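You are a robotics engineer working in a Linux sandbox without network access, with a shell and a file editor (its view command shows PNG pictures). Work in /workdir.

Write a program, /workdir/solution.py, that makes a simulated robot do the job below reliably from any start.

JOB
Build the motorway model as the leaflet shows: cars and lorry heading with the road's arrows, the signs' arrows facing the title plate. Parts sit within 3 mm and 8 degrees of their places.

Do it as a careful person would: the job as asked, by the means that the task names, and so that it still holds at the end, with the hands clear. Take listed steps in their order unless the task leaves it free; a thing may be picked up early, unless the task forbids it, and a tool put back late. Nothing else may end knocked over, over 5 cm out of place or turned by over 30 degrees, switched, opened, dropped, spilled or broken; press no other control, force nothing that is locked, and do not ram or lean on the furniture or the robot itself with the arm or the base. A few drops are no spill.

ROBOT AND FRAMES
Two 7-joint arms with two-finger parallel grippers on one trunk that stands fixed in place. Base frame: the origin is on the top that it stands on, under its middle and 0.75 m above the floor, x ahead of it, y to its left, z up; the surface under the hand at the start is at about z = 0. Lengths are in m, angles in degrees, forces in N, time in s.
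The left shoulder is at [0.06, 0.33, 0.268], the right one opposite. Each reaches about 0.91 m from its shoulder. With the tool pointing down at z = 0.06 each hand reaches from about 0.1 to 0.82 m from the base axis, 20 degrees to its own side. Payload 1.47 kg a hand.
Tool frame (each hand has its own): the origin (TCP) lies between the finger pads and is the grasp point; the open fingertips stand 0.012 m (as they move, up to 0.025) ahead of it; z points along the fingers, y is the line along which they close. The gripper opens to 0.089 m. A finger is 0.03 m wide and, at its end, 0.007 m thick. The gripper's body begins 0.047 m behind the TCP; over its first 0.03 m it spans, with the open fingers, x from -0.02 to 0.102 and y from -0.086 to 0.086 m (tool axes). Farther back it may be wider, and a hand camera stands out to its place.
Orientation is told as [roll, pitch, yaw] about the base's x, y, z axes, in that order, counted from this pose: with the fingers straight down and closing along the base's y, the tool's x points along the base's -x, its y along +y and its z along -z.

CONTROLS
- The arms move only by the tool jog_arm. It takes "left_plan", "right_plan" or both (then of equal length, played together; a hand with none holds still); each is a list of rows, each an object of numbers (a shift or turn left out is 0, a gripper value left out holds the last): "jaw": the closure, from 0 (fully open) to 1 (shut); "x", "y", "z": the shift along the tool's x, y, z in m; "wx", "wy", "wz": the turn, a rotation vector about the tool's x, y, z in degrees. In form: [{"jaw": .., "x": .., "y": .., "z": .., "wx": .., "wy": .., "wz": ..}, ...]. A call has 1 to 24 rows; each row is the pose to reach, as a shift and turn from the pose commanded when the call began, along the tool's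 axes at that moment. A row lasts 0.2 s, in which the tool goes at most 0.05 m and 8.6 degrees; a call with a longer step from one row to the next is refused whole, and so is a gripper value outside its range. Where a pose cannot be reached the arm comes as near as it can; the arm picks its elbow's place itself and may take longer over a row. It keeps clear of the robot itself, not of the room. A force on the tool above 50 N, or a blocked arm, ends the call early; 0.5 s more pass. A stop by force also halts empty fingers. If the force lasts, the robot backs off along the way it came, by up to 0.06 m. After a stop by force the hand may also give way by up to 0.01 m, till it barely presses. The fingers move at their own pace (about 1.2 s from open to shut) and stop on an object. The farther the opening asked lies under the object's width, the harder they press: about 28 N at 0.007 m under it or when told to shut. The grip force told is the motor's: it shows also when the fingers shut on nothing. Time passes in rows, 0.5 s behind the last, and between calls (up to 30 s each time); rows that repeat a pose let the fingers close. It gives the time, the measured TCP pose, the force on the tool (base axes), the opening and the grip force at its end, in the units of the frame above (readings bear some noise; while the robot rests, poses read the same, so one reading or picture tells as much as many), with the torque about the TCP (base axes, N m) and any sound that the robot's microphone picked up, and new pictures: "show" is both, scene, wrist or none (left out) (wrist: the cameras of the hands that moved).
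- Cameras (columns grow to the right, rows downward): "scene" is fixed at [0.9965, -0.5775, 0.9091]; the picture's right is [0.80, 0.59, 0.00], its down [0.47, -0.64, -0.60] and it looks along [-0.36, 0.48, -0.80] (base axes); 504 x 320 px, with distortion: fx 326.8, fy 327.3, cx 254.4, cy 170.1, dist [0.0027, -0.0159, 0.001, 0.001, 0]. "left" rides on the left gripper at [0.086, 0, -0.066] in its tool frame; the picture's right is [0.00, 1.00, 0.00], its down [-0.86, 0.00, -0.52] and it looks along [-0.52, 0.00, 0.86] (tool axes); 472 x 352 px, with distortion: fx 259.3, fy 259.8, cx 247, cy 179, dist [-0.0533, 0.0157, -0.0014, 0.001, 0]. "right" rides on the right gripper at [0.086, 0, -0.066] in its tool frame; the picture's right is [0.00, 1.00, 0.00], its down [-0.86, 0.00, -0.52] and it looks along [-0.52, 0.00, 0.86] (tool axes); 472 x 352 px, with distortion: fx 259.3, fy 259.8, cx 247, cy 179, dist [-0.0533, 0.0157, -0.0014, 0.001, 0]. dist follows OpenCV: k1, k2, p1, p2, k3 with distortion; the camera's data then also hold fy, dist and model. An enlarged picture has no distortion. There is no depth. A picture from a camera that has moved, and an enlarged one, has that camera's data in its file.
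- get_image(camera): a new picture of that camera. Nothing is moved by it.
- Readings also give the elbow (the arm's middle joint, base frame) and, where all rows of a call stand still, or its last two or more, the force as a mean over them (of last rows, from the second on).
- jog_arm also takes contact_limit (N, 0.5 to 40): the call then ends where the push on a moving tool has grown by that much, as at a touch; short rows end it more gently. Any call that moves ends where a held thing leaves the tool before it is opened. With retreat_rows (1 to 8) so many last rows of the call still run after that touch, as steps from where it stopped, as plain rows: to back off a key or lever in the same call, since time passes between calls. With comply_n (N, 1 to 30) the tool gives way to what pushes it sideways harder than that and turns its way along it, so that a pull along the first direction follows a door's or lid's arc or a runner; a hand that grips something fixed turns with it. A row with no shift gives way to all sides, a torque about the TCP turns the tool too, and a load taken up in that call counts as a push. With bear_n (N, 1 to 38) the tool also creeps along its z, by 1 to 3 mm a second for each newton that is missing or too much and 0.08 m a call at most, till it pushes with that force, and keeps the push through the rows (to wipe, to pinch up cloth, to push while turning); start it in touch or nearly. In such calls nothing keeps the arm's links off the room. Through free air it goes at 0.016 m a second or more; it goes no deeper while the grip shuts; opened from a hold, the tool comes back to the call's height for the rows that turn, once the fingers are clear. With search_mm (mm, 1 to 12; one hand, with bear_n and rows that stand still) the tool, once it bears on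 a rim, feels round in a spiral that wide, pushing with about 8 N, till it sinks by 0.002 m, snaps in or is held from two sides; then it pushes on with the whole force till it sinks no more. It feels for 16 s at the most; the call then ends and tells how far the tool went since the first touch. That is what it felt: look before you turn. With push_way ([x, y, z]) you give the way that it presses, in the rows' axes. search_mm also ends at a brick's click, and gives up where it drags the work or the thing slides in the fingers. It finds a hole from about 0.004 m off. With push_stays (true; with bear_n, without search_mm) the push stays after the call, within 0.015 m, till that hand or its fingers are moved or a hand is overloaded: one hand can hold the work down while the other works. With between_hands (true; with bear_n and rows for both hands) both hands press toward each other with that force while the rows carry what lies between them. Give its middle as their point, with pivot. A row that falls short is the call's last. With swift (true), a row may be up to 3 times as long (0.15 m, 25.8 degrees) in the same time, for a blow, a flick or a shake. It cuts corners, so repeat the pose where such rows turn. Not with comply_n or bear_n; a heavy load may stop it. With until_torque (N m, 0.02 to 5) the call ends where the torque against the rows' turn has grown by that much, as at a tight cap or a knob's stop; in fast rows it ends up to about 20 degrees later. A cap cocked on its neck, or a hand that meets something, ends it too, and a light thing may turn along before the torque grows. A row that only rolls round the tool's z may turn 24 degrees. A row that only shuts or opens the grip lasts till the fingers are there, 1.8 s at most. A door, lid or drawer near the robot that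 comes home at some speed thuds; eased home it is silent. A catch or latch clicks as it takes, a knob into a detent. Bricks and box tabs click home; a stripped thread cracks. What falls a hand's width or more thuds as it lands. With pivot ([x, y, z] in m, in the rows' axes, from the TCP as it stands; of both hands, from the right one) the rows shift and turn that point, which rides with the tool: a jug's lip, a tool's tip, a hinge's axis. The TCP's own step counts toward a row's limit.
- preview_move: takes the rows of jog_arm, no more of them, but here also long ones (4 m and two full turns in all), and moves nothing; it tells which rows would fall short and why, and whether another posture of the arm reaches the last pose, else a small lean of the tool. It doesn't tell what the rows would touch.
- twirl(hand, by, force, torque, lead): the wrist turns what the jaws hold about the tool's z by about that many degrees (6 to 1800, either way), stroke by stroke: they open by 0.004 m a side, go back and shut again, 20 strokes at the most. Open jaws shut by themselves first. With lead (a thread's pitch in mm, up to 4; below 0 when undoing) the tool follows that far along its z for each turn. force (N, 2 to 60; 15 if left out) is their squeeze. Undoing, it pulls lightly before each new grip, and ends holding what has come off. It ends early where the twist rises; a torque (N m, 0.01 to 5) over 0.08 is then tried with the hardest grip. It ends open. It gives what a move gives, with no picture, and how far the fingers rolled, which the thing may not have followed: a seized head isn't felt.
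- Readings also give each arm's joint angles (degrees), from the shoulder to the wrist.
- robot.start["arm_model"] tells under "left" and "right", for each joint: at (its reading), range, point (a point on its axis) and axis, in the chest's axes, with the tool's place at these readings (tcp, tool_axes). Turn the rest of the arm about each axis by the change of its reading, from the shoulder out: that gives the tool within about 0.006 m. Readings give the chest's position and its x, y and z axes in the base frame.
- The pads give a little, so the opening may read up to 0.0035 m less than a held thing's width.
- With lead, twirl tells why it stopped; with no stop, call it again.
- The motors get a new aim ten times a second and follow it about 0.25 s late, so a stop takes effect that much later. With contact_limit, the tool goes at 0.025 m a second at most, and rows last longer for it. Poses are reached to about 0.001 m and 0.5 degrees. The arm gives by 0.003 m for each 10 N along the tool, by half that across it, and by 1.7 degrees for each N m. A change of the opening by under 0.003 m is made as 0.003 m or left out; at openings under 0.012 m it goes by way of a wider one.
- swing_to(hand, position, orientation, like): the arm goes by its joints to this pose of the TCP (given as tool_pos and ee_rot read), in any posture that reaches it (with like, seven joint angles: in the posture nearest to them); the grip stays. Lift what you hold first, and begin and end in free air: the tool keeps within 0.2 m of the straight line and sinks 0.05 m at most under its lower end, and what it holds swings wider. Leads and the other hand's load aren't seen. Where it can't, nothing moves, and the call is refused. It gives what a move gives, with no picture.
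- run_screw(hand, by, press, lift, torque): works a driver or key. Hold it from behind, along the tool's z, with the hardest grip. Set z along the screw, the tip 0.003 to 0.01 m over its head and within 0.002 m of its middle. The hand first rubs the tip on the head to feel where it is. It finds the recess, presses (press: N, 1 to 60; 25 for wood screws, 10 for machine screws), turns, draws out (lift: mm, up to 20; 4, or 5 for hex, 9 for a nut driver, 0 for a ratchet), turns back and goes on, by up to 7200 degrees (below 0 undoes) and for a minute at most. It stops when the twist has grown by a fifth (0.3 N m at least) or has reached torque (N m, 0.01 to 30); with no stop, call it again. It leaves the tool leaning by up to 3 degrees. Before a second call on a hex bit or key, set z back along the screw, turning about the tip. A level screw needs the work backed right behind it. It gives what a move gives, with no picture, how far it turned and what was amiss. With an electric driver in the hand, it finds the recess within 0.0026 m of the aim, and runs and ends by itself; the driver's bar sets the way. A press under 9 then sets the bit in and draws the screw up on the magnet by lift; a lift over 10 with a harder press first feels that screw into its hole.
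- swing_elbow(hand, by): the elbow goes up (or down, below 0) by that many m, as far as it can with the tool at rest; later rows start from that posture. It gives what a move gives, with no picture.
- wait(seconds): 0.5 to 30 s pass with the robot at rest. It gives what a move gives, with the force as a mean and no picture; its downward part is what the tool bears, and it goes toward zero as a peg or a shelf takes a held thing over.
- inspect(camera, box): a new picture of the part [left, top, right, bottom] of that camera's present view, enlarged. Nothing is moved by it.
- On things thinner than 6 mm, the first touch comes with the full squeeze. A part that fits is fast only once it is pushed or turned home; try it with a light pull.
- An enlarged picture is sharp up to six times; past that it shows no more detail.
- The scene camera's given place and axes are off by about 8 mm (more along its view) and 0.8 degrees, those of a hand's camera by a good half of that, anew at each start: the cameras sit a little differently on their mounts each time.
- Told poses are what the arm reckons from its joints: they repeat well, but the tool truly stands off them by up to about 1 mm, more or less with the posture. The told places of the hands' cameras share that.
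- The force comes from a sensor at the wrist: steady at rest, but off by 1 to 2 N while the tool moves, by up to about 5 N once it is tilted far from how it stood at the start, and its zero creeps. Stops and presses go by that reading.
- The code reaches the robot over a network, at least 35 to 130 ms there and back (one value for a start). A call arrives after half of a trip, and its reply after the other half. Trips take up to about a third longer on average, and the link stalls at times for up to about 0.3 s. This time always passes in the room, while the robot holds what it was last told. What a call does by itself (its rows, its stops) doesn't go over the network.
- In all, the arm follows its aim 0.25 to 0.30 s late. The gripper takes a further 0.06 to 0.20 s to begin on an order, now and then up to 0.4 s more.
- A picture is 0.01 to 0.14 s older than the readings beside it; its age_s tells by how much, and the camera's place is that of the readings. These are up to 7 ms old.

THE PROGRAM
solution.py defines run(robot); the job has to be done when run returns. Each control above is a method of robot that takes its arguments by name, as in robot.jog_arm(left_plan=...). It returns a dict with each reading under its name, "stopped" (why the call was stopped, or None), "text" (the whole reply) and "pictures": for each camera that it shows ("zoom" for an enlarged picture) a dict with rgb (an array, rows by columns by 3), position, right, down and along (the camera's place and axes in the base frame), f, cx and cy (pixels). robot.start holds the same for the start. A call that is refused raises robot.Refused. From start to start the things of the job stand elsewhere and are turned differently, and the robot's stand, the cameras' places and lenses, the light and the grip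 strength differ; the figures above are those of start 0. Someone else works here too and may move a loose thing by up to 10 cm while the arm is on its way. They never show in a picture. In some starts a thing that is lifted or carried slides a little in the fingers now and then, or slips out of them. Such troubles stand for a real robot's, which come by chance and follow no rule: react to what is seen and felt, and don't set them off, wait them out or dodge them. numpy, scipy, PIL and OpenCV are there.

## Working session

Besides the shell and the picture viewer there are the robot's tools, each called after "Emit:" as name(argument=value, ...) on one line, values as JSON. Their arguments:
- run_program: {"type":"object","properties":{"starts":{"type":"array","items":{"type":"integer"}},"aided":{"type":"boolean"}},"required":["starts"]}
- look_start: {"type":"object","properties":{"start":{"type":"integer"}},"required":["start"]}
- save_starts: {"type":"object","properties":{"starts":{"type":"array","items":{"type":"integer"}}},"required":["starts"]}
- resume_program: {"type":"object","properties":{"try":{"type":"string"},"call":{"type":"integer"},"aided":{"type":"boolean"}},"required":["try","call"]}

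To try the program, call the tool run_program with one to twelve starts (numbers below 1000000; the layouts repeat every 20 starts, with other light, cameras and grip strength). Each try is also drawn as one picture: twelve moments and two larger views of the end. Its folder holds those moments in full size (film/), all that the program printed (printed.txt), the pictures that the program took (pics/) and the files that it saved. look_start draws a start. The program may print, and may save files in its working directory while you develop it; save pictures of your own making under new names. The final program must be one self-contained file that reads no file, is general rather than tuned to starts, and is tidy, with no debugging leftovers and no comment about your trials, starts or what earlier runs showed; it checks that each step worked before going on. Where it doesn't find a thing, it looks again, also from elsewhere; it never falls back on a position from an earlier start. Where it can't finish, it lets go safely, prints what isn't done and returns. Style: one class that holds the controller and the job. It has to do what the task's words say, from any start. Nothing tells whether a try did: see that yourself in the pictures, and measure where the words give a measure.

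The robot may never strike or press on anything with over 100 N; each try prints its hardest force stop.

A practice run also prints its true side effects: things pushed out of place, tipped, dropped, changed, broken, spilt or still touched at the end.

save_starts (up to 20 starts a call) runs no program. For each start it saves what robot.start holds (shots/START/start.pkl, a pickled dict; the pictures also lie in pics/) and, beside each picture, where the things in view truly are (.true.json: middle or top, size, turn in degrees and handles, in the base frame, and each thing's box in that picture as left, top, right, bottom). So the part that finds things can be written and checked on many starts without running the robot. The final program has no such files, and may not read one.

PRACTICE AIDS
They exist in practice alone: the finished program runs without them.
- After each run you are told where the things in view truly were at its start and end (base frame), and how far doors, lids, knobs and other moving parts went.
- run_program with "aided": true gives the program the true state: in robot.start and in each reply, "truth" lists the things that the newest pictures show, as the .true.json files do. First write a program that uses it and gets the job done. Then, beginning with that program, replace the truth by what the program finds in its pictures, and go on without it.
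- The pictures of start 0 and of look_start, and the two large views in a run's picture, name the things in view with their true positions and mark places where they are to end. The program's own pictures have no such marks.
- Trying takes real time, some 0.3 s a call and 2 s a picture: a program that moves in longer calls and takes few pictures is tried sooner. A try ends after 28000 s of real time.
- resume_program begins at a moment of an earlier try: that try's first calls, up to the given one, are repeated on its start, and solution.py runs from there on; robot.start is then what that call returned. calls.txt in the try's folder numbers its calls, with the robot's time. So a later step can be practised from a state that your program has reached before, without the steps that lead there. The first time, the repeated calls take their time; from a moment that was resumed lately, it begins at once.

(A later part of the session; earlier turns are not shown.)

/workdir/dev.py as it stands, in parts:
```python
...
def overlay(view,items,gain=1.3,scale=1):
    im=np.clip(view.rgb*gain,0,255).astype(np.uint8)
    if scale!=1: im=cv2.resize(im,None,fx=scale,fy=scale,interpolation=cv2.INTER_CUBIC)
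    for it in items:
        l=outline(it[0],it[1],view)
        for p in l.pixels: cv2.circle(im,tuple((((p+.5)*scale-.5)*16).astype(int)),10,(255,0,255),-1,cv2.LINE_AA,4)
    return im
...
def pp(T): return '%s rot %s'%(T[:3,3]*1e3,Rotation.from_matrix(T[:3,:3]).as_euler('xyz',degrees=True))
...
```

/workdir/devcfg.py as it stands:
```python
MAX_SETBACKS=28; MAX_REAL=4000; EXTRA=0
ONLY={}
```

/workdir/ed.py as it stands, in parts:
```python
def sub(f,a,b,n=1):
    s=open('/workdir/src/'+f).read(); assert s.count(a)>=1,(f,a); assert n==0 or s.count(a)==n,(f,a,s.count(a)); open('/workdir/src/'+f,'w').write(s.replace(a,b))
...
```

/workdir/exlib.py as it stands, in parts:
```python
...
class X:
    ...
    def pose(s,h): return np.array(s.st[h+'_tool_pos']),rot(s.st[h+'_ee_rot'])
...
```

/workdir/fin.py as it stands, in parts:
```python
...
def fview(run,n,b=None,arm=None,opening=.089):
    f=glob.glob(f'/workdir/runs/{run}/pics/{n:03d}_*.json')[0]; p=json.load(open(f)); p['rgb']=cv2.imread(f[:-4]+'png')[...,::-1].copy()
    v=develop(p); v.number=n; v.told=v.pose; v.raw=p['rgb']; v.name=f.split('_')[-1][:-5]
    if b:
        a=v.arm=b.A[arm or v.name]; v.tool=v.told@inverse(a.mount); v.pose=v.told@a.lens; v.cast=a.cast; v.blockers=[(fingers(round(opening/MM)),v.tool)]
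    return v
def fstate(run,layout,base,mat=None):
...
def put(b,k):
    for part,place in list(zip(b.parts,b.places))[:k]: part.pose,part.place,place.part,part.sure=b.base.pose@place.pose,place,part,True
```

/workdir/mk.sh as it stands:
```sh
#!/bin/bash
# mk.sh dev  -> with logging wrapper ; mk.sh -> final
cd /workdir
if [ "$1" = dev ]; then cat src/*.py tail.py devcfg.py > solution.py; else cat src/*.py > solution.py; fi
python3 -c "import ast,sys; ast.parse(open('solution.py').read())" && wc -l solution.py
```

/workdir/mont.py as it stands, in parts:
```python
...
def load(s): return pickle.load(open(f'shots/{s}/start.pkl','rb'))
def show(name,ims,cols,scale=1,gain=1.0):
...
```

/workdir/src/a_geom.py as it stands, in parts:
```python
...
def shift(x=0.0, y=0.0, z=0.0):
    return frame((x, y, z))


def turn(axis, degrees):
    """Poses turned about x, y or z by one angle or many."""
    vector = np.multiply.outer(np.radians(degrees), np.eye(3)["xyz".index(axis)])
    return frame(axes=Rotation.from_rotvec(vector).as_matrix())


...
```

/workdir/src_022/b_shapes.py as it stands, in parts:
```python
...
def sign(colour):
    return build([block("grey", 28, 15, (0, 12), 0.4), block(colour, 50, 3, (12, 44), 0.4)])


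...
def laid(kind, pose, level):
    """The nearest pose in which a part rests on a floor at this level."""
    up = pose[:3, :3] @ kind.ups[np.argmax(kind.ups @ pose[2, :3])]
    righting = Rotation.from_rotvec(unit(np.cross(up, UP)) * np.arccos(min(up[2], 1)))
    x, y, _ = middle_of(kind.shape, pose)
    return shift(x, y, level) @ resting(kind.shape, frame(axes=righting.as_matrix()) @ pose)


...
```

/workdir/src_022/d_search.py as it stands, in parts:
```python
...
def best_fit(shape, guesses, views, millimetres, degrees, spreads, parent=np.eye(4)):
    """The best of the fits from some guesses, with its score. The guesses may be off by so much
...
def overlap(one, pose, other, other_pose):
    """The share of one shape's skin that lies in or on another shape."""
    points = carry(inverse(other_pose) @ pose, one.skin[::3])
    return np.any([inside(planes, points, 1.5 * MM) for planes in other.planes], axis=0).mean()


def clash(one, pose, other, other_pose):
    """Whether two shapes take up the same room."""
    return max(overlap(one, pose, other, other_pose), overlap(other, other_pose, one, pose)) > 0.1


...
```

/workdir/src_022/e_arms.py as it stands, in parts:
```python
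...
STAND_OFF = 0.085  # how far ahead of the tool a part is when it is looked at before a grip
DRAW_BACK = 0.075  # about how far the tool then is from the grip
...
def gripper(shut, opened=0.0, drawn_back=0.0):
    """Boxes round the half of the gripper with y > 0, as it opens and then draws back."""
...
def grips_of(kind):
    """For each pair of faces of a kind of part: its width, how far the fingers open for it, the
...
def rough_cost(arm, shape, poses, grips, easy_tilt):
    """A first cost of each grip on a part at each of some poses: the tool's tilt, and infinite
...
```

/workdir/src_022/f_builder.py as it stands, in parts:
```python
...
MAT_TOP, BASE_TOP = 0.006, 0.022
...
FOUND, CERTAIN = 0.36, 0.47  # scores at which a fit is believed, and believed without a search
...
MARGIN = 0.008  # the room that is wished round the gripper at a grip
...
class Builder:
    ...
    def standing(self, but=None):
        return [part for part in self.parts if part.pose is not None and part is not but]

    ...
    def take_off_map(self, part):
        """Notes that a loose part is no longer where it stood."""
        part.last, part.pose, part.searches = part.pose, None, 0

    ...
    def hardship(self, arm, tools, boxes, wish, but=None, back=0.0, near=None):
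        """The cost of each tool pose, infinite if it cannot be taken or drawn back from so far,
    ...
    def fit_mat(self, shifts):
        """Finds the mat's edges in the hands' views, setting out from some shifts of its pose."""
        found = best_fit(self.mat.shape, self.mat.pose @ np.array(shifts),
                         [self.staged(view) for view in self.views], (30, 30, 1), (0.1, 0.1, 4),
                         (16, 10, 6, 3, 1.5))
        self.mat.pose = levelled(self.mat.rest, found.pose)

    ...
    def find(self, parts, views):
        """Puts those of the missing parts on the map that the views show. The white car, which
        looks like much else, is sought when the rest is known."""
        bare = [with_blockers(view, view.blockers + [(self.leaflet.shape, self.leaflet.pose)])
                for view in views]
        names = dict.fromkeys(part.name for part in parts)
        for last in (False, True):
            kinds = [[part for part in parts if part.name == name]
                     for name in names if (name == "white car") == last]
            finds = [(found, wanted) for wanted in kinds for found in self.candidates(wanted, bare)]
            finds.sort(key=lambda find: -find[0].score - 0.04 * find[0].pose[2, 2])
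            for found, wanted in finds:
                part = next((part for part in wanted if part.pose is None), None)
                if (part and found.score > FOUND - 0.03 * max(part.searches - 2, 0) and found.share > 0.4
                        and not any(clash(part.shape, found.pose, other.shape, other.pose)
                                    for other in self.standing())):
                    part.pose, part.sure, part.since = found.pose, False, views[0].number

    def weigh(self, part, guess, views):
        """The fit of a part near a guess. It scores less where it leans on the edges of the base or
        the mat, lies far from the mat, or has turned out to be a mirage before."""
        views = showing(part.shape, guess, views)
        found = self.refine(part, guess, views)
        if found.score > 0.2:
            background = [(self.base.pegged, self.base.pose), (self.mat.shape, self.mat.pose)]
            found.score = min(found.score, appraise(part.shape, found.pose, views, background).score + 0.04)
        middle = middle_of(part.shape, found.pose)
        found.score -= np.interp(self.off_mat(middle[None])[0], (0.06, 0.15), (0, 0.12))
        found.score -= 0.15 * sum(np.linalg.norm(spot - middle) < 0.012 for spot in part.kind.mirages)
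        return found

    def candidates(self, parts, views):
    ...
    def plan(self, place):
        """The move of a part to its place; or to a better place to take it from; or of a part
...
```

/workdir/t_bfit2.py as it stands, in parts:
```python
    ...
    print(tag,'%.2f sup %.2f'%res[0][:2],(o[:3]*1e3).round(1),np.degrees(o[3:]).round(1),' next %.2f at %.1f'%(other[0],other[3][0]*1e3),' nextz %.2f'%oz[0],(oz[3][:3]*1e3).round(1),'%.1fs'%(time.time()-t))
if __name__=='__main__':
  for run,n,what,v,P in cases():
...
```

View /workdir/v/a.png

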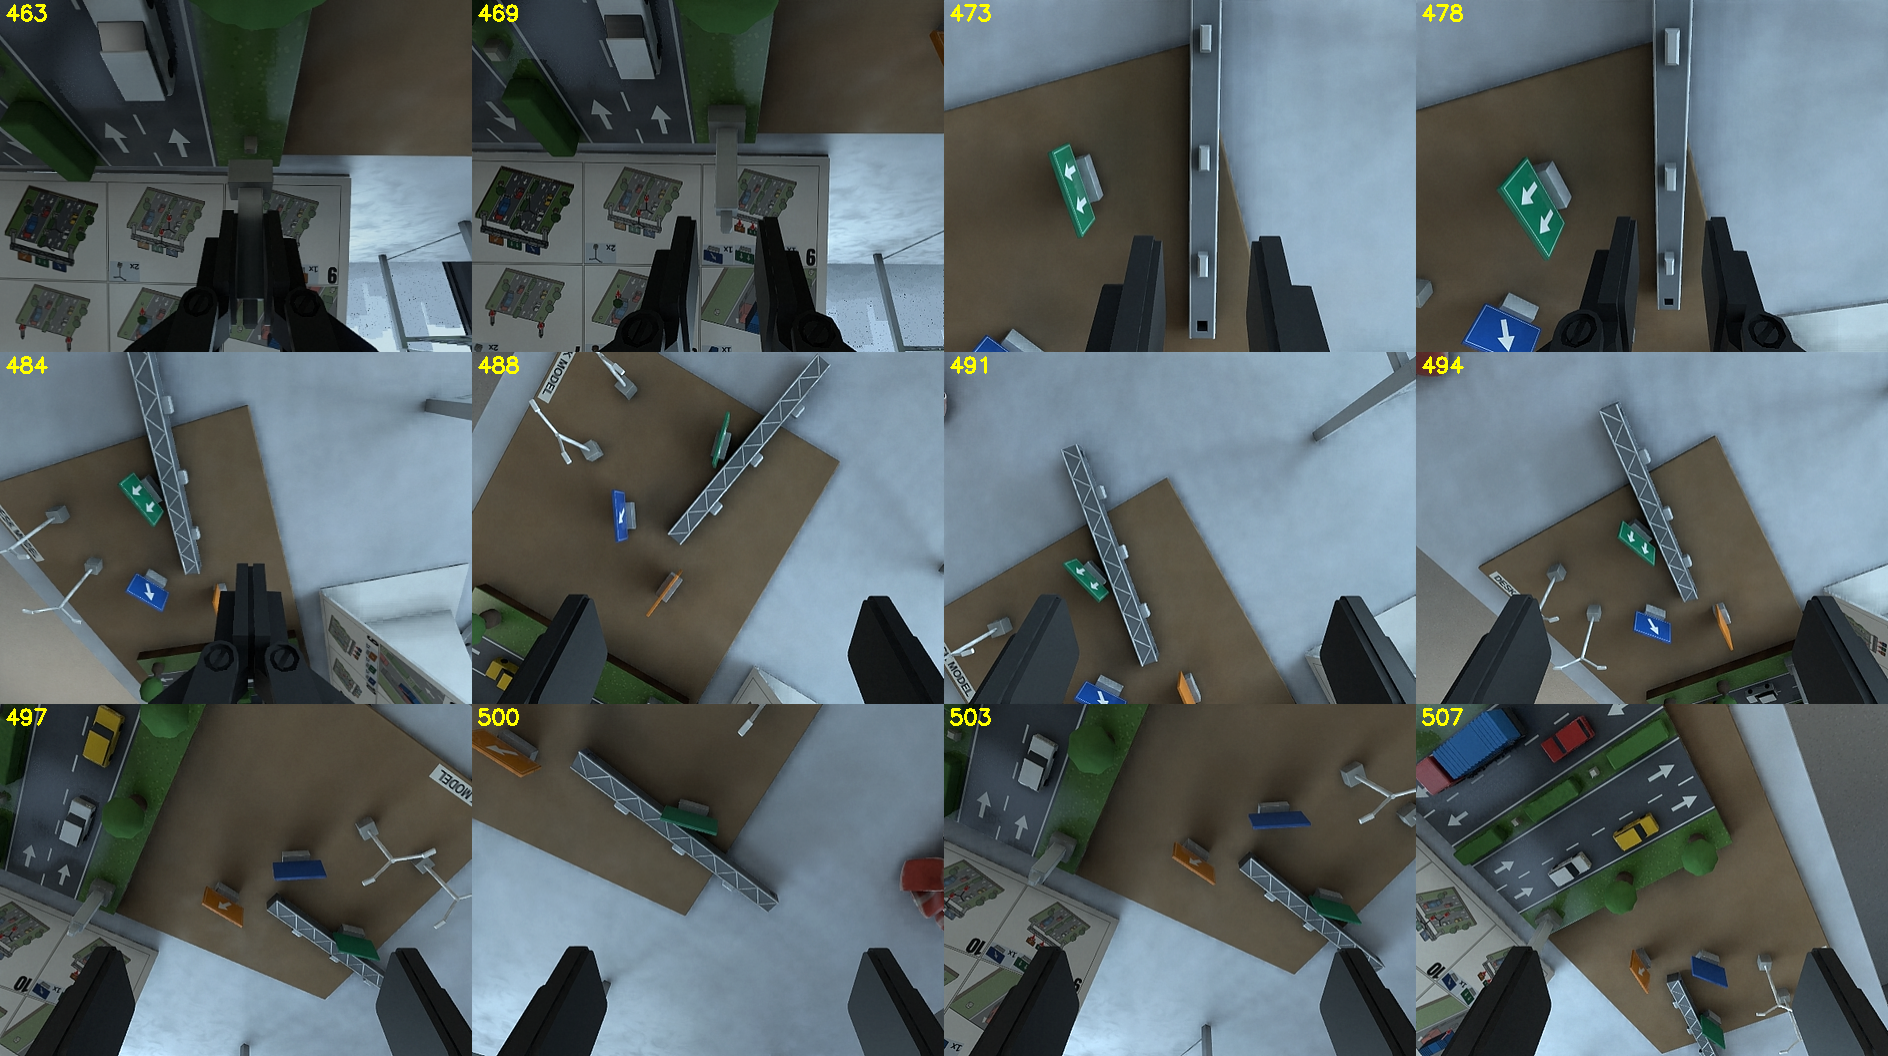

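```bash
cd /workdir; cat fin.py; grep -n "def grips_of" -A42 src/e_arms.py; grep -n "def rough_cost" -A25 src/e_arms.py; grep -n "def clash" -B14 -A10 src/*.py; grep -n "def shortfall" -A5 src/*.py; sed -n 1,12p runs/022_start117/calls.txt | cut -c1-200; nproc
```

```text
from dev import *
import json
from mont import load
def fview(run,n,b=None,arm=None,opening=.089):
    f=glob.glob(f'/workdir/runs/{run}/pics/{n:03d}_*.json')[0]; p=json.load(open(f)); p['rgb']=cv2.imread(f[:-4]+'png')[...,::-1].copy()
    v=develop(p); v.number=n; v.told=v.pose; v.raw=p['rgb']; v.name=f.split('_')[-1][:-5]
    if b:
        a=v.arm=b.A[arm or v.name]; v.tool=v.told@inverse(a.mount); v.pose=v.told@a.lens; v.cast=a.cast; v.blockers=[(fingers(round(opening/MM)),v.tool)]
    return v
def fstate(run,layout,base,mat=None):
    st=load(layout); b=Builder(Record(start=st,Refused=KeyError)); b.A={a.name:a for a in b.arms}
    b.base.pose=base; b.leaflet.pose=pickle.load(open('/workdir/leaves.pkl','rb'))[layout]; b.lowest=OVER_PARTS
    sy=-.3 if layout in(4,8,14,15,17,18) else {6:-.05,7:.05,13:-.05,19:-.05}.get(layout,0); b.mat.pose=shift(.522-.05*(layout==19),sy,.006)
    ns=sorted(int(f.split('/')[-1][:3]) for f in glob.glob(f'/workdir/runs/{run}/pics/*.json')); first=[n for n in ns if n>0]
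    for n in first[1:9]:
        v=fview(run,n); 
        if v.name=='zoom': break
        v=fview(run,n,b); b.views.append(v)
        f=best_fit(b.base.pegged,[b.base.pose@shift(x,y) for x in (0,.005,-.005) for y in (0,.005,-.005)],[b.staged(v)],5,1,(6,4,3,2,1,.5,.4)); b.calibrate(v,f)
        v.arm.cast=v.arm.cast+(road_cast(b.base.shape,f.pose,v)-v.arm.cast)/v.arm.sightings
        print(n,v.name,'%.2f'%f.support,pp(b.base.pose),pp(v.arm.lens))
    return b
def put(b,k):
    for part,place in list(zip(b.parts,b.places))[:k]: part.pose,part.place,place.part,part.sure=b.base.pose@place.pose,place,part,True
150:def grips_of(kind):
151-    """For each pair of faces of a kind of part: its width, how far the fingers open for it, the
152-    tool's poses in the part's axes and the cost of each."""
153-    if kind.grips is None:
154-        kind.grips = []
155-        for hold in kind.holds:
156-            width = hold[1] * MM
157-            opened = max(width + PLAY, 0.016)
158-            poses, costs = map(np.concatenate, zip(*[
159-                grips_at(kind.shape, hold, opened, tilt, flip)
160-                for tilt, flip in product(range(-180, 180, 15), (0, 180))]))
161-            kind.grips += [Record(width=width, opened=opened, poses=turned @ poses, costs=costs)
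162-                           for turned in kind.turns[:(kind.folds + 1) // 2]]
163-    return kind.grips
164-
165-
166-def grips_at(shape, hold, opened, tilt, flip):
167-    """Grips from one direction; they cost more as the pads get less of the faces, or get them
168-    off balance."""
169-    name, width, one, two, extra = hold
170-    axis = "xyz".index(name)
171-    face = np.array(list(product(*[np.linspace(a, b, 2 + int((b - a) / 2.5)) for a, b in (one, two)])))
172-    face = np.insert(face, axis, width / 2 if name == "z" else 0, 1)
173-    across = {"x": turn("z", 90), "y": np.eye(4), "z": turn("x", 90)}[name]
174-    axes = (across @ turn("y", 180 + tilt) @ turn("z", flip))[:3, :3]
175-    x, _, z = ((face - face.mean(0)) @ axes).T
176-    step = 3.0 if np.ptp(one) < 4 else 6.0
177-    steps = int((x.max() + 11) / step)
178-    aside, depth = np.array(list(product(
179-        np.arange(-steps, steps + 1) * step,
180-        np.arange(z.min() + 2.5, z.max() + 13, max(1.5, z.max() / 6))))).T
181-    bite = np.minimum(15 - np.abs(x - aside[:, None]), depth[:, None] - z)
182-    touch = (bite > 0) & (depth[:, None] - z < 40)
183-    count = np.maximum(touch.sum(1), 1)
184-    most = len(face) * min(1, 30 / (one[1] - one[0])) * min(1, 40 / (two[1] - two[0]))
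185-    lever = np.linalg.norm(touch @ face[:, :2] / count[:, None], axis=1)
186-    cost = (extra + 1.2 * np.maximum(1 - count / most, 0) + (lever / 20) ** 2
187-            + (5 / np.maximum((bite * touch).max(1), 0.1)) ** 2
188-            + 0.3 * ((touch @ x / count - aside) / 15) ** 2 + 0.004 * np.abs(depth))
189-    places = (face.mean(0) + np.outer(aside, axes[:, 0]) + np.outer(depth, axes[:, 2])) * MM
190-    cheap = cost < extra + 5.5
191-    poses = frame(places[cheap] - fingertip(width * MM) * axes[:, 2], axes)
192-    cloud = carry(inverse(poses), shape.cloud[::len(shape.cloud) // 300 + 1])
198:def rough_cost(arm, shape, poses, grips, easy_tilt):
199-    """A first cost of each grip on a part at each of some poses: the tool's tilt, and infinite
200-    where the fingers would be in the floor or the wrist too far from the shoulder."""
201-    upward = np.einsum("pi,gij->pgj", poses[:, 2], grips.poses)
202-    tilt = np.degrees(np.arccos(np.clip(-upward[..., 2], -1, 1)))
203-    lowest = (upward[..., 3] + fingertip(grips.width) * upward[..., 2]
204-              - 0.016 * np.abs(upward[..., 0]) - grips.opened / 2 * np.abs(upward[..., 1]))
205-    floor = carry(poses, shape.corners)[..., 2].min(1, keepdims=True)
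206-    span = (carry(inverse(poses), arm.points[:1])
207-            - grips.poses[:, :3, 3] + WRIST[0] * grips.poses[:, :3, 2])
208-    along = (span * grips.poses[:, :3, 2]).sum(-1)
209-    across = np.sqrt(np.maximum((span ** 2).sum(-1) - along ** 2, 0)) - WRIST[1]
210-    possible = (tilt < 75) & (lowest > floor + 0.7 * MM) & (np.hypot(along, across) < ARM_LENGTH)
211-    return np.where(possible, (tilt / easy_tilt) ** 2, np.inf)
212-
213-
214-def stand_off(shape, grip):
215-    """The grip, drawn back to where the camera has a good view of the part."""
216-    return grip @ shift(z=middle_of(shape, inverse(grip))[2] - STAND_OFF)
217-
218-
219-def fit_in_hand(arm, views):
220-    """The fit of what an arm holds: as it was last seen, or sunk in the fingers, or, only if
221-    neither will do, slid and turned between them."""
222-    shape, spreads = arm.load.kind.details, (1.5, 1, 0.6, 0.4, 0.3)
223-    poses = arm.pose @ arm.held @ arm.load.kind.slides
src/d_search.py-232-
src/d_search.py-233-
src/d_search.py-234-def levelled(rest, pose):
src/d_search.py-235-    """The nearest pose that is the rest, shifted and turned on the level."""
src/d_search.py-236-    upright = pose @ inverse(rest)
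src/d_search.py-237-    return shift(*upright[:2, 3]) @ turn("z", heading(upright)) @ rest
src/d_search.py-238-
src/d_search.py-239-
src/d_search.py-240-def overlap(one, pose, other, other_pose):
src/d_search.py-241-    """The share of one shape's skin that lies in or on another shape."""
src/d_search.py-242-    points = carry(inverse(other_pose) @ pose, one.skin[::3])
src/d_search.py-243-    return np.any([inside(planes, points, 1.5 * MM) for planes in other.planes], axis=0).mean()
src/d_search.py-244-
src/d_search.py-245-
src/d_search.py:246:def clash(one, pose, other, other_pose):
src/d_search.py-247-    """Whether two shapes take up the same room."""
src/d_search.py-248-    return max(overlap(one, pose, other, other_pose), overlap(other, other_pose, one, pose)) > 0.1
src/d_search.py-249-
src/d_search.py-250-
src/d_search.py-251-def mark_sighting(kind, pose, views):
src/d_search.py-252-    """How unevenly bright the line of a kind's mark is, if the views show that it is there;
src/d_search.py-253-    -1 if they show that it is not; else 0."""
src/d_search.py-254-    if not kind.mark:
src/d_search.py-255-        return 0
src/d_search.py-256-    start, end = kind.mark.corners
src/e_arms.py:100:def shortfall(share):
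src/e_arms.py-101-    """The cost of having only this share of the room that is wished."""
src/e_arms.py-102-    return (1 / np.clip(share, 0.05, 1) - 1) ** 2
src/e_arms.py-103-
src/e_arms.py-104-
src/e_arms.py-105-def fingertip(opening):
1 2.6 s jog_arm
2 4.9 s swing_to
3 7.6 s swing_to
4 9.7 s swing_to
5 11.7 s swing_to
6 12.8 s wait
7 12.8 s get_image
8 15.3 s swing_to
9 16.3 s wait
10 16.4 s get_image
11 22.4 s swing_to
12 23.4 s wait
2
```

```bash
cd /workdir; cat > t_117.py <<'E'
from fin import *
import os
run='022_start117'; b=fstate(run,17,shift(.502,-.3,.022)@turn('z',90)); put(b,13)
for a in b.arms: a.parked = a.name=='left'
b.views=[fview(run,n,b,'right') for n in (488,491,494,497,500,503)]
if os.path.exists('p117.pkl'):
    for part,p in zip(b.parts[13:],pickle.load(open('p117.pkl','rb'))): part.pose=p; part.sure=True
else:
    b.fit_mat([shift(x,y) for x in (0,.02,-.02) for y in (0,.04,-.04,.08,-.08)]); print(pp(b.mat.pose)); pickle.dump(b.mat.pose,open('m117.pkl','wb'))
    for part in b.parts[13:]: part.last=shift(.52,-.68,.006); part.searches=1
    t=time.time(); b.find(b.parts[13:],b.views); print(time.time()-t)
    pickle.dump([p.pose for p in b.parts[13:]],open('p117.pkl','wb'))
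b.mat.pose=pickle.load(open('m117.pkl','rb'))
for part in b.parts[13:]: print(part.name, part.pose is not None and pp(part.pose))
if __name__=='__main__':
    show('a',[overlay(v,[(p.shape,p.pose) for p in b.parts[13:] if p.pose is not None],1.3,2) for v in b.views[:2]+b.views[4:5]],3,1)
    t=time.time(); m=b.plan(b.places[13]); print(m.cost,m.arm and m.part.name,time.time()-t)
E
timeout 280 python3 t_117.py; sed -n 100,148p src/e_arms.py; sed -n 192,197p src/e_arms.py
```

```text
12 right 0.90 [ 502.805 -297.554   21.999] rot [ 0.    -0.    89.935] [ 0.116  1.075 -1.047] rot [-0.218 -0.29  -0.328]
16 right 0.90 [ 502.381 -299.478   21.999] rot [ 0.019 -0.003 89.874] [-0.668 -0.327 -2.299] rot [-0.231 -0.216 -0.181]
20 right 0.88 [ 502.207 -299.289   22.022] rot [ 0.021  0.001 90.04 ] [-1.06  -0.11  -2.424] rot [-0.189 -0.089 -0.296]
24 right 0.87 [ 502.099 -299.452   22.042] rot [ 0.025  0.002 90.044] [-1.309 -0.117 -2.399] rot [-0.165 -0.078 -0.308]
30 left 0.84 [ 502.101 -299.46    22.041] rot [ 0.025  0.002 90.047] [ 2.361  3.987 -1.492] rot [ 0.152 -0.237  0.047]
34 left 0.85 [ 501.897 -299.448   21.993] rot [ 0.031  0.    89.961] [ 2.485  4.051 -1.211] rot [ 0.084 -0.124  0.127]
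38 left 0.83 [ 501.718 -299.461   22.012] rot [ 0.038  0.003 89.936] [ 2.721  4.032 -1.352] rot [ 0.136 -0.111  0.165]
42 left 0.84 [ 501.599 -299.518   21.978] rot [ 0.041  0.002 89.959] [ 2.531  3.856 -1.32 ] rot [ 0.16  -0.089  0.15 ]
[ 522.193 -299.655    6.   ] rot [0.    0.    0.032]
28.697736740112305
beam [ 463.24  -697.634   13.937] rot [ 89.588   0.078 -99.975]
blue sign [ 532.103 -573.665    6.199] rot [  0.154   0.073 -56.67 ]
green sign [ 481.667 -688.168    5.973] rot [ -0.299  -0.053 104.123]
orange sign [ 454.78  -529.448    6.175] rot [  0.051  -0.015 -97.075]
lamp [ 596.774 -689.986    6.219] rot [  0.054   0.02  -11.317]
lamp [ 597.035 -614.811    6.078] rot [ -0.119   0.021 150.803]
21.18373895009865 beam 1.0744354724884033
def shortfall(share):
    """The cost of having only this share of the room that is wished."""
    return (1 / np.clip(share, 0.05, 1) - 1) ** 2


def fingertip(opening):
    """How far the fingertips stand ahead of the tool's origin."""
    return np.sqrt(0.055 ** 2 - (opening / 2 - 0.009) ** 2) - 0.0297


def finger_boxes(opening):
    """Boxes round one finger, from its pad back to its knuckle."""
    half, tip = opening / 2 / MM, fingertip(opening) / MM
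    knuckle = 38 + 55 * np.sin(np.arcsin((half - 9) / 55) + 0.54)
    return np.array([((-16, half, tip - 41), (16, half + 7, tip)),
                     ((-9, half, tip - 41), (9, half + 13, tip - 9)),
                     ((-15, half, tip - 75), (15, half + 18, tip - 39)),
                     ((-8, half, tip - 75), (8, half + 33, tip - 46)),
                     ((-8, half, -90), (8, knuckle, tip - 57))]) * MM


def gripper(shut, opened=0.0, drawn_back=0.0):
    """Boxes round the half of the gripper with y > 0, as it opens and then draws back."""
    one, two = finger_boxes(shut), finger_boxes(max(opened, shut))
    fingers = np.stack([np.minimum(one, two)[:, 0], np.maximum(one, two)[:, 1]], 1)
    boxes = np.concatenate([fingers, np.array(BODY) * MM])
    boxes[:, 0, 2] -= drawn_back
    return boxes


def lattice(boxes):
    """Points on the gripper's boxes and on their mirror images."""
    points = np.concatenate([
        list(product(*[np.linspace(a, b, 2 + int((b - a) / step)) for a, b in box.T]))
        for box, step in zip(boxes, [0.02] + [0.06] * len(boxes))])
    return np.concatenate([points, points * [1, -1, 1]])


def gripper_gap(points, boxes):
    """The distance of points, in tool axes, from the gripper."""
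    return box_gap(np.where([False, True, False], np.abs(points), points), boxes)


@lru_cache(None)
def fingers(millimetres):
    """The shape of both fingers at this opening, as far as they block the camera."""
    return build([block("dark", x, sorted(side * y), z) for side in (1, -1)
                  for x, y, z in finger_boxes(millimetres * MM).swapaxes(1, 2) / MM], (), 10, 20)

    cloud = carry(inverse(poses), shape.cloud[::len(shape.cloud) // 300 + 1])
    free = ((gripper_gap(cloud - 2 * MM * UP, gripper((width + 2) * MM, opened)).min(1) > 0)
            & (gripper_gap(cloud, gripper(opened, opened, STAND_OFF)).min(1) > 2 * MM))
    return poses[free], cost[cheap][free]
```

View /workdir/v/a.png

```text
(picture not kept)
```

```bash
cd /workdir; cat > t_117b.py <<'E'
from t_117 import *
new=b.parts[15].pose; sign=b.parts[15]; beam_=b.parts[13]
vs=[fview(run,n,b,'right',.03) for n in (473,478)]
g=[new@turn('z',a) for a in (0,15,-15,30,-30)]
g=[shift(x,y)@p for p in g for x in (0,-.008,-.016,-.024) for y in (0,.008,-.008)]
f=best_fit(sign.shape,g,vs,(6,6,.5),(.5,.5,10),(5,3,2,1,.6))
print('old',f.score,pp(f.pose),'new',pp(new))
print('overlap',overlap(sign.shape,f.pose,beam_.shape,beam_.pose),overlap(beam_.shape,beam_.pose,sign.shape,f.pose))
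pickle.dump(f.pose,open('s117.pkl','wb'))
true=beam_.pose; sign.pose=f.pose; beam_.pose=None; beam_.last=shift(.44,-.68,.12); beam_.fallen=True; beam_.searches=0
t=time.time(); b.find([beam_],b.views[:3]); print(time.time()-t, beam_.pose is not None and pp(beam_.pose))
E
timeout 280 python3 t_117b.py | tail -4
```

```text
lamp [ 597.035 -614.811    6.078] rot [ -0.119   0.021 150.803]
old 0.7050010204574851 [ 452.459 -677.693    5.628] rot [-0.24   0.168 90.192] new [ 481.667 -688.168    5.973] rot [ -0.299  -0.053 104.123]
overlap 0.36727272727272725 0.06738131699846861
49.595263719558716 False
```

```bash
cd /workdir; python3 - <<'E'
from ed import sub
sub('f_builder.py','''                if (part and found.score > FOUND - 0.03 * max(part.searches - 2, 0) and found.share > 0.4
                        and not any(clash(part.shape, found.pose, other.shape, other.pose)
                                    for other in self.standing())):
                    part.pose, part.sure, part.since = found.pose, False, views[0].number
''','''                if (part and found.score > FOUND - 0.03 * max(part.searches - 2, 0) and found.share > 0.4
                        and self.make_room(part, found, bare)):
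                    part.pose, part.sure, part.since = found.pose, False, views[0].number

    def make_room(self, part, found, views):
        """Whether the map has room for a find. A falling part may shove loose ones aside: these
        yield to a clear find where the views no longer show them, and are sought anew."""
        rivals = [other for other in self.standing()
                  if clash(part.shape, found.pose, other.shape, other.pose)]
        if any(other.place or found.score < CERTAIN
               or self.weigh(other, other.pose, views).score > min(found.score - 0.15, FOUND)
               for other in rivals):
            return False
        for other in rivals:
            self.take_off_map(other)
            other.fallen = True
        return True
''',1)
E
awk 'length>108' src/*.py
cat > t_117c.py <<'E'
from t_117 import *
new=b.parts[15].pose; sign=b.parts[15]; beam_=b.parts[13]; true=beam_.pose
sign.pose=pickle.load(open('s117.pkl','rb'))
for vs in (b.views[:3],b.views[:1],b.views[1:2],b.views[2:3],b.views[3:],b.views):
    print('stale sign %.2f beam %.2f'%(b.weigh(sign,sign.pose,vs).score,b.weigh(beam_,true,vs).score))
beam_.pose=None; beam_.last=shift(.44,-.68,.12); beam_.fallen=True; beam_.searches=0
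t=time.time(); b.find([beam_],b.views[:3]); print(time.time()-t, beam_.pose is not None and pp(beam_.pose), sign.pose)
t=time.time(); b.find([sign],b.views[:3]); print(time.time()-t, sign.pose is not None and pp(sign.pose))
m=b.plan(b.places[13]); print(m.cost,m.part.name,m.width,'grip',pp(m.grip),'tool',pp(m.part.pose@m.grip),'goal',pp(m.goal))
E
timeout 280 python3 t_117c.py | tail -9
```

```text
stale sign 0.13 beam 0.71
stale sign 0.17 beam 0.72
stale sign 0.14 beam 0.71
stale sign 0.11 beam 0.70
stale sign 0.08 beam 0.55
stale sign 0.09 beam 0.67
55.76699376106262 [ 463.292 -697.666   13.733] rot [ 89.534  -0.016 -99.988] None
1.2107782363891602 [ 481.748 -688.322    5.919] rot [ -0.336  -0.045 104.201]
21.180216708774626 beam 0.018000000000000002 grip [33.  20.8  9. ] rot [-90.   0. 180.] tool [ 448.873 -728.628   34.615] rot [-179.534    0.016   80.012] goal [493.282   6.823  14.05 ] rot [ 90.  -0. -60.]
```

```bash
cd /workdir; cat > t_117d.py <<'E'
from t_117 import *
part=b.parts[13]
for k in range(5):
    t=time.time(); m=b.plan(b.places[13]); print('%.1f'%m.cost,m.arm.name,m.part.name,m.width,'grip',pp(m.grip),'tool',pp(m.part.pose@m.grip),'goal',pp(m.goal),bool(m.place),'%.0fs'%(time.time()-t))
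    if m.place: break
    m.part.stagings+=1; m.part.pose=laid(m.part.kind,m.goal,MAT_TOP)
E
timeout 280 python3 t_117d.py | tail -4; ./mk.sh; rm -rf src_023; cp -r src src_023
```

```text
38.1 right beam 0.018000000000000002 grip [21.  20.8  9. ] rot [90.  0.  0.] tool [495.987 -15.864  34.85 ] rot [180.   0. -60.] goal [421.99   73.289  14.05 ] rot [90.  0.  0.] False 1s
55.3 right beam 0.018000000000000002 grip [21.  20.8  9. ] rot [90.  0.  0.] tool [442.99   64.289  34.85 ] rot [180.   0.   0.] goal [493.282   6.823  14.05 ] rot [ 90.  -0. -60.] False 1s
74.1 right beam 0.018000000000000002 grip [21.  20.8  9. ] rot [90.  0.  0.] tool [495.987 -15.864  34.85 ] rot [180.   0. -60.] goal [421.99   73.289  14.05 ] rot [90.  0.  0.] False 1s
91.3 right beam 0.018000000000000002 grip [21.  20.8  9. ] rot [90.  0.  0.] tool [442.99   64.289  34.85 ] rot [180.   0.   0.] goal [493.282   6.823  14.05 ] rot [ 90.  -0. -60.] False 1s
2204 solution.py
```

```bash
cd /workdir; cat > t_117e.py <<'E'
from t_117 import *
part=b.parts[13]; K=part.kind
print([pp(s) for s in K.stands])
for pose in (part.pose, laid(K,shift(.493,.007,.014)@turn('z',-60)@turn('x',90),MAT_TOP)):
  for g in grips_of(K):
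    arm=b.A['right']
    rc=rough_cost(arm,part.shape,pose[None],g,40)[0]
    ups=rough_cost(arm,part.shape,shift(.5,-.05,.006)@np.array(K.stands),g,30)
    print(g.width,g.opened,len(g.poses),'pick ok',np.isfinite(rc).sum(),'both',np.isfinite(rc+ups).sum(1))
    if g.width<.015:
        for k in np.argsort(rc+g.costs)[:30]:
            if np.isfinite(rc[k]):
                boxes=gripper(g.width,g.opened,STAND_OFF); old=part.pose; part.pose=pose
                h=b.hardship(arm,(pose@g.poses[k])[None],boxes,MARGIN,part,DRAW_BACK)[0]; part.pose=old
                print('  ',pp(g.poses[k]),'%.1f %.1f'%(g.costs[k],rc[k]),ups[:,k],h)
E
timeout 280 python3 t_117e.py | tail -70; grep -n "^PLAY\|^DRAW_BACK\|^STAND_OFF" src/*.py
```

```text
12 right 0.90 [ 502.805 -297.554   21.999] rot [ 0.    -0.    89.935] [ 0.116  1.075 -1.047] rot [-0.218 -0.29  -0.328]
16 right 0.90 [ 502.381 -299.478   21.999] rot [ 0.019 -0.003 89.874] [-0.668 -0.327 -2.299] rot [-0.231 -0.216 -0.181]
20 right 0.88 [ 502.207 -299.289   22.022] rot [ 0.021  0.001 90.04 ] [-1.06  -0.11  -2.424] rot [-0.189 -0.089 -0.296]
24 right 0.87 [ 502.099 -299.452   22.042] rot [ 0.025  0.002 90.044] [-1.309 -0.117 -2.399] rot [-0.165 -0.078 -0.308]
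30 left 0.84 [ 502.101 -299.46    22.041] rot [ 0.025  0.002 90.047] [ 2.361  3.987 -1.492] rot [ 0.152 -0.237  0.047]
34 left 0.85 [ 501.897 -299.448   21.993] rot [ 0.031  0.    89.961] [ 2.485  4.051 -1.211] rot [ 0.084 -0.124  0.127]
38 left 0.83 [ 501.718 -299.461   22.012] rot [ 0.038  0.003 89.936] [ 2.721  4.032 -1.352] rot [ 0.136 -0.111  0.165]
42 left 0.84 [ 501.599 -299.518   21.978] rot [ 0.041  0.002 89.959] [ 2.531  3.856 -1.32 ] rot [ 0.16  -0.089  0.15 ]
beam [ 463.24  -697.634   13.937] rot [ 89.588   0.078 -99.975]
blue sign [ 532.103 -573.665    6.199] rot [  0.154   0.073 -56.67 ]
green sign [ 481.667 -688.168    5.973] rot [ -0.299  -0.053 104.123]
orange sign [ 454.78  -529.448    6.175] rot [  0.051  -0.015 -97.075]
lamp [ 596.774 -689.986    6.219] rot [  0.054   0.02  -11.317]
lamp [ 597.035 -614.811    6.078] rot [ -0.119   0.021 150.803]
['[0. 0. 0.] rot [0. 0. 0.]', '[ 0.   13.    8.05] rot [90.  0.  0.]', '[0.    6.889 4.266] rot [32.  0.  0.]', '[ 0.    -6.889  4.266] rot [-32.   0.   0.]']
0.0154 0.0264 4436 pick ok 0 both [0 0 0 0]
0.018000000000000002 0.029 1377 pick ok 247 both [  0 227   4   0]
0.014199999999999999 0.0252 62 pick ok 2 both [2 2 2 2]
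   [ 0.    18.56  44.401] rot [180.  15.  90.] 7.1 3.5 [0.25  6.25  0.321 2.454] [inf]
   [ 0.    18.56  44.401] rot [-180.  -15.  -90.] 7.1 3.5 [0.25  6.25  0.321 2.454] [inf]
0.0154 0.0264 4436 pick ok 0 both [0 0 0 0]
0.018000000000000002 0.029 1377 pick ok 260 both [  0 227   4   0]
0.014199999999999999 0.0252 62 pick ok 2 both [2 2 2 2]
   [ 0.    18.56  44.401] rot [180.  15.  90.] 7.1 3.5 [0.25  6.25  0.321 2.454] [inf]
   [ 0.    18.56  44.401] rot [-180.  -15.  -90.] 7.1 3.5 [0.25  6.25  0.321 2.454] [inf]
src/e_arms.py:6:PLAY = 0.011  # how much wider than a part the fingers open
src/e_arms.py:7:STAND_OFF = 0.085  # how far ahead of the tool a part is when it is looked at before a grip
src/e_arms.py:8:DRAW_BACK = 0.075  # about how far the tool then is from the grip
```

```bash
cd /workdir; grep -n "^def peg" -A10 src/*.py; grep -n "^def arm_model" -A28 src/e_arms.py; grep -n "^def cargo" -A10 src/e_arms.py; grep -n "^def laid" -A10 src/b_shapes.py; grep -n "^BODY" -A3 src/e_arms.py; python3 - <<'E'
import cv2,numpy as np
im=cv2.imread('runs/022_start117/pics/488_zoom.png'); print(im.shape)
s=im.shape[1]/472
c=im[int(60*s):int(180*s),int(230*s):int(330*s)]
cv2.imwrite('v/a.png',cv2.resize(c,(800,960),interpolation=cv2.INTER_CUBIC))
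E
```

```text
src/a_geom.py:125:def peg(colour, x, y, z, width, length, height, chamfer=1.4, taper=2.5):
src/a_geom.py-126-    levels = [(0, 0), (0, height - taper), (chamfer, height)]
src/a_geom.py-127-    return solid(colour, [(x + i * (width / 2 - c), y + j * (length / 2 - c), z + h)
src/a_geom.py-128-                          for c, h in levels for i in (1, -1) for j in (1, -1)])
src/a_geom.py-129-
src/a_geom.py-130-
src/a_geom.py-131-def patch(colour, normal, level, corners, brighter=0):
src/a_geom.py-132-    """A flat mark on the face with that normal ("+x", "-z", ...); it may be known to be
src/a_geom.py-133-    brighter (1) or darker (-1) than what lies round it."""
src/a_geom.py-134-    axis = "xyz".index(normal[1])
src/a_geom.py-135-    return Record(colour=colour, brighter=brighter, normal=np.eye(3)[axis] * int(normal[0] + "1"),
22:def arm_model(start, name):
23-    """An arm at the start. Its camera is told to sit at the mount; the lens is the pose of the
24-    true camera in the told one's axes."""
25-    model = start["arm_model"][name]
26-    chest = frame(start["chest position"], np.transpose(start["chest axes"]))
27-    tool = chest @ frame(model["tcp"], Rotation.from_matrix(np.transpose(model["tool_axes"])).as_matrix())
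28-    return Record(name=name, zero=np.radians(model["at"]), limits=np.radians(model["range"]).T,
29-                  points=carry(chest, np.array(model["point"])),
30-                  axes=unit(np.array(model["axis"]) @ chest[:3, :3].T), tool=tool,
31-                  mount=inverse(tool) @ camera_pose(start["pictures"][name]), lens=np.eye(4),
32-                  cast=np.zeros(2), sightings=0, aim=tool, load=None, regrip=False, parked=False,
33-                  failures=[])
34-
35-
36-def forward(arm, joints):
37-    """For rows of joint angles: the tool's pose, and a point and the axis of each joint."""
38-    turns = ((joints - arm.zero)[..., None] * arm.axes).reshape(-1, 3)
39-    turns = Rotation.from_rotvec(turns).as_matrix().reshape(-1, 7, 3, 3)
40-    axes, place = np.tile(np.eye(3), (len(joints), 1, 1)), np.zeros(3)
41-    points, directions = [], []
42-    for k in range(7):
43-        points.append(axes @ arm.points[k] + place), directions.append(axes @ arm.axes[k])
44-        axes = axes @ turns[:, k]
45-        place = points[-1] - axes @ arm.points[k]
46-    return frame(place, axes) @ arm.tool, np.stack(points, 1), np.stack(directions, 1)
47-
48-
49-def reach(arm, tools, near=None, twist=0.0):
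50-    """Joint angles for tool poses, elbow up, and the strain of each posture (infinite where
92:def cargo(arm, but=None):
93-    """Points on what the arm holds, in tool axes, unless that is the part to leave out."""
94-    if arm.load is None or arm.load is but:
95-        return np.zeros((0, 3))
96-    cloud = arm.load.shape.cloud
97-    return carry(arm.held, cloud[::len(cloud) // 150 + 1])
98-
99-
100-def shortfall(share):
101-    """The cost of having only this share of the room that is wished."""
102-    return (1 / np.clip(share, 0.05, 1) - 1) ** 2
135:def laid(kind, pose, level):
136-    """The nearest pose in which a part rests on a floor at this level."""
137-    up = pose[:3, :3] @ kind.ups[np.argmax(kind.ups @ pose[2, :3])]
138-    righting = Rotation.from_rotvec(unit(np.cross(up, UP)) * np.arccos(min(up[2], 1)))
139-    x, y, _ = middle_of(kind.shape, pose)
140-    return shift(x, y, level) @ resting(kind.shape, frame(axes=righting.as_matrix()) @ pose)
141-
142-
143-def kit():
144-    sides = [("y", 90), ("y", -90), ("y", 180)]
145-    socket = ("-z", 0, [(0, -21), (0, 21)])
17:BODY = [((-27, 0, -100), (27, 54, -47)), ((-40, 0, -165), (40, 55, -100)),
18-        ((-46, 0, -290), (46, 46, -165)), ((-62, 0, -127), (-34, 20, -83)),
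19-        ((70, 0, -106), (114, 20, -63)), ((27, 0, -135), (90, 10, -90))]
20-
(351, 472, 3)
```

View /workdir/v/a.png

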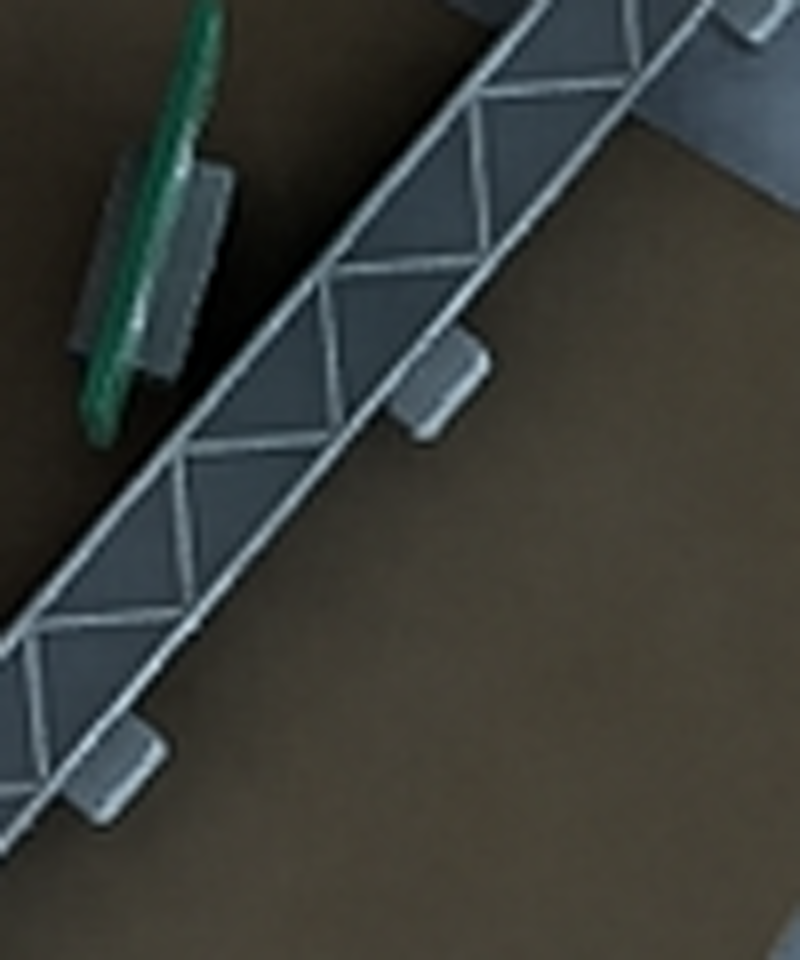

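Emit:
save_starts(starts=[117])

```text
shots/117: start.pkl, pics/000_scene.true.json, pics/000_right.true.json, pics/000_left.true.json
```

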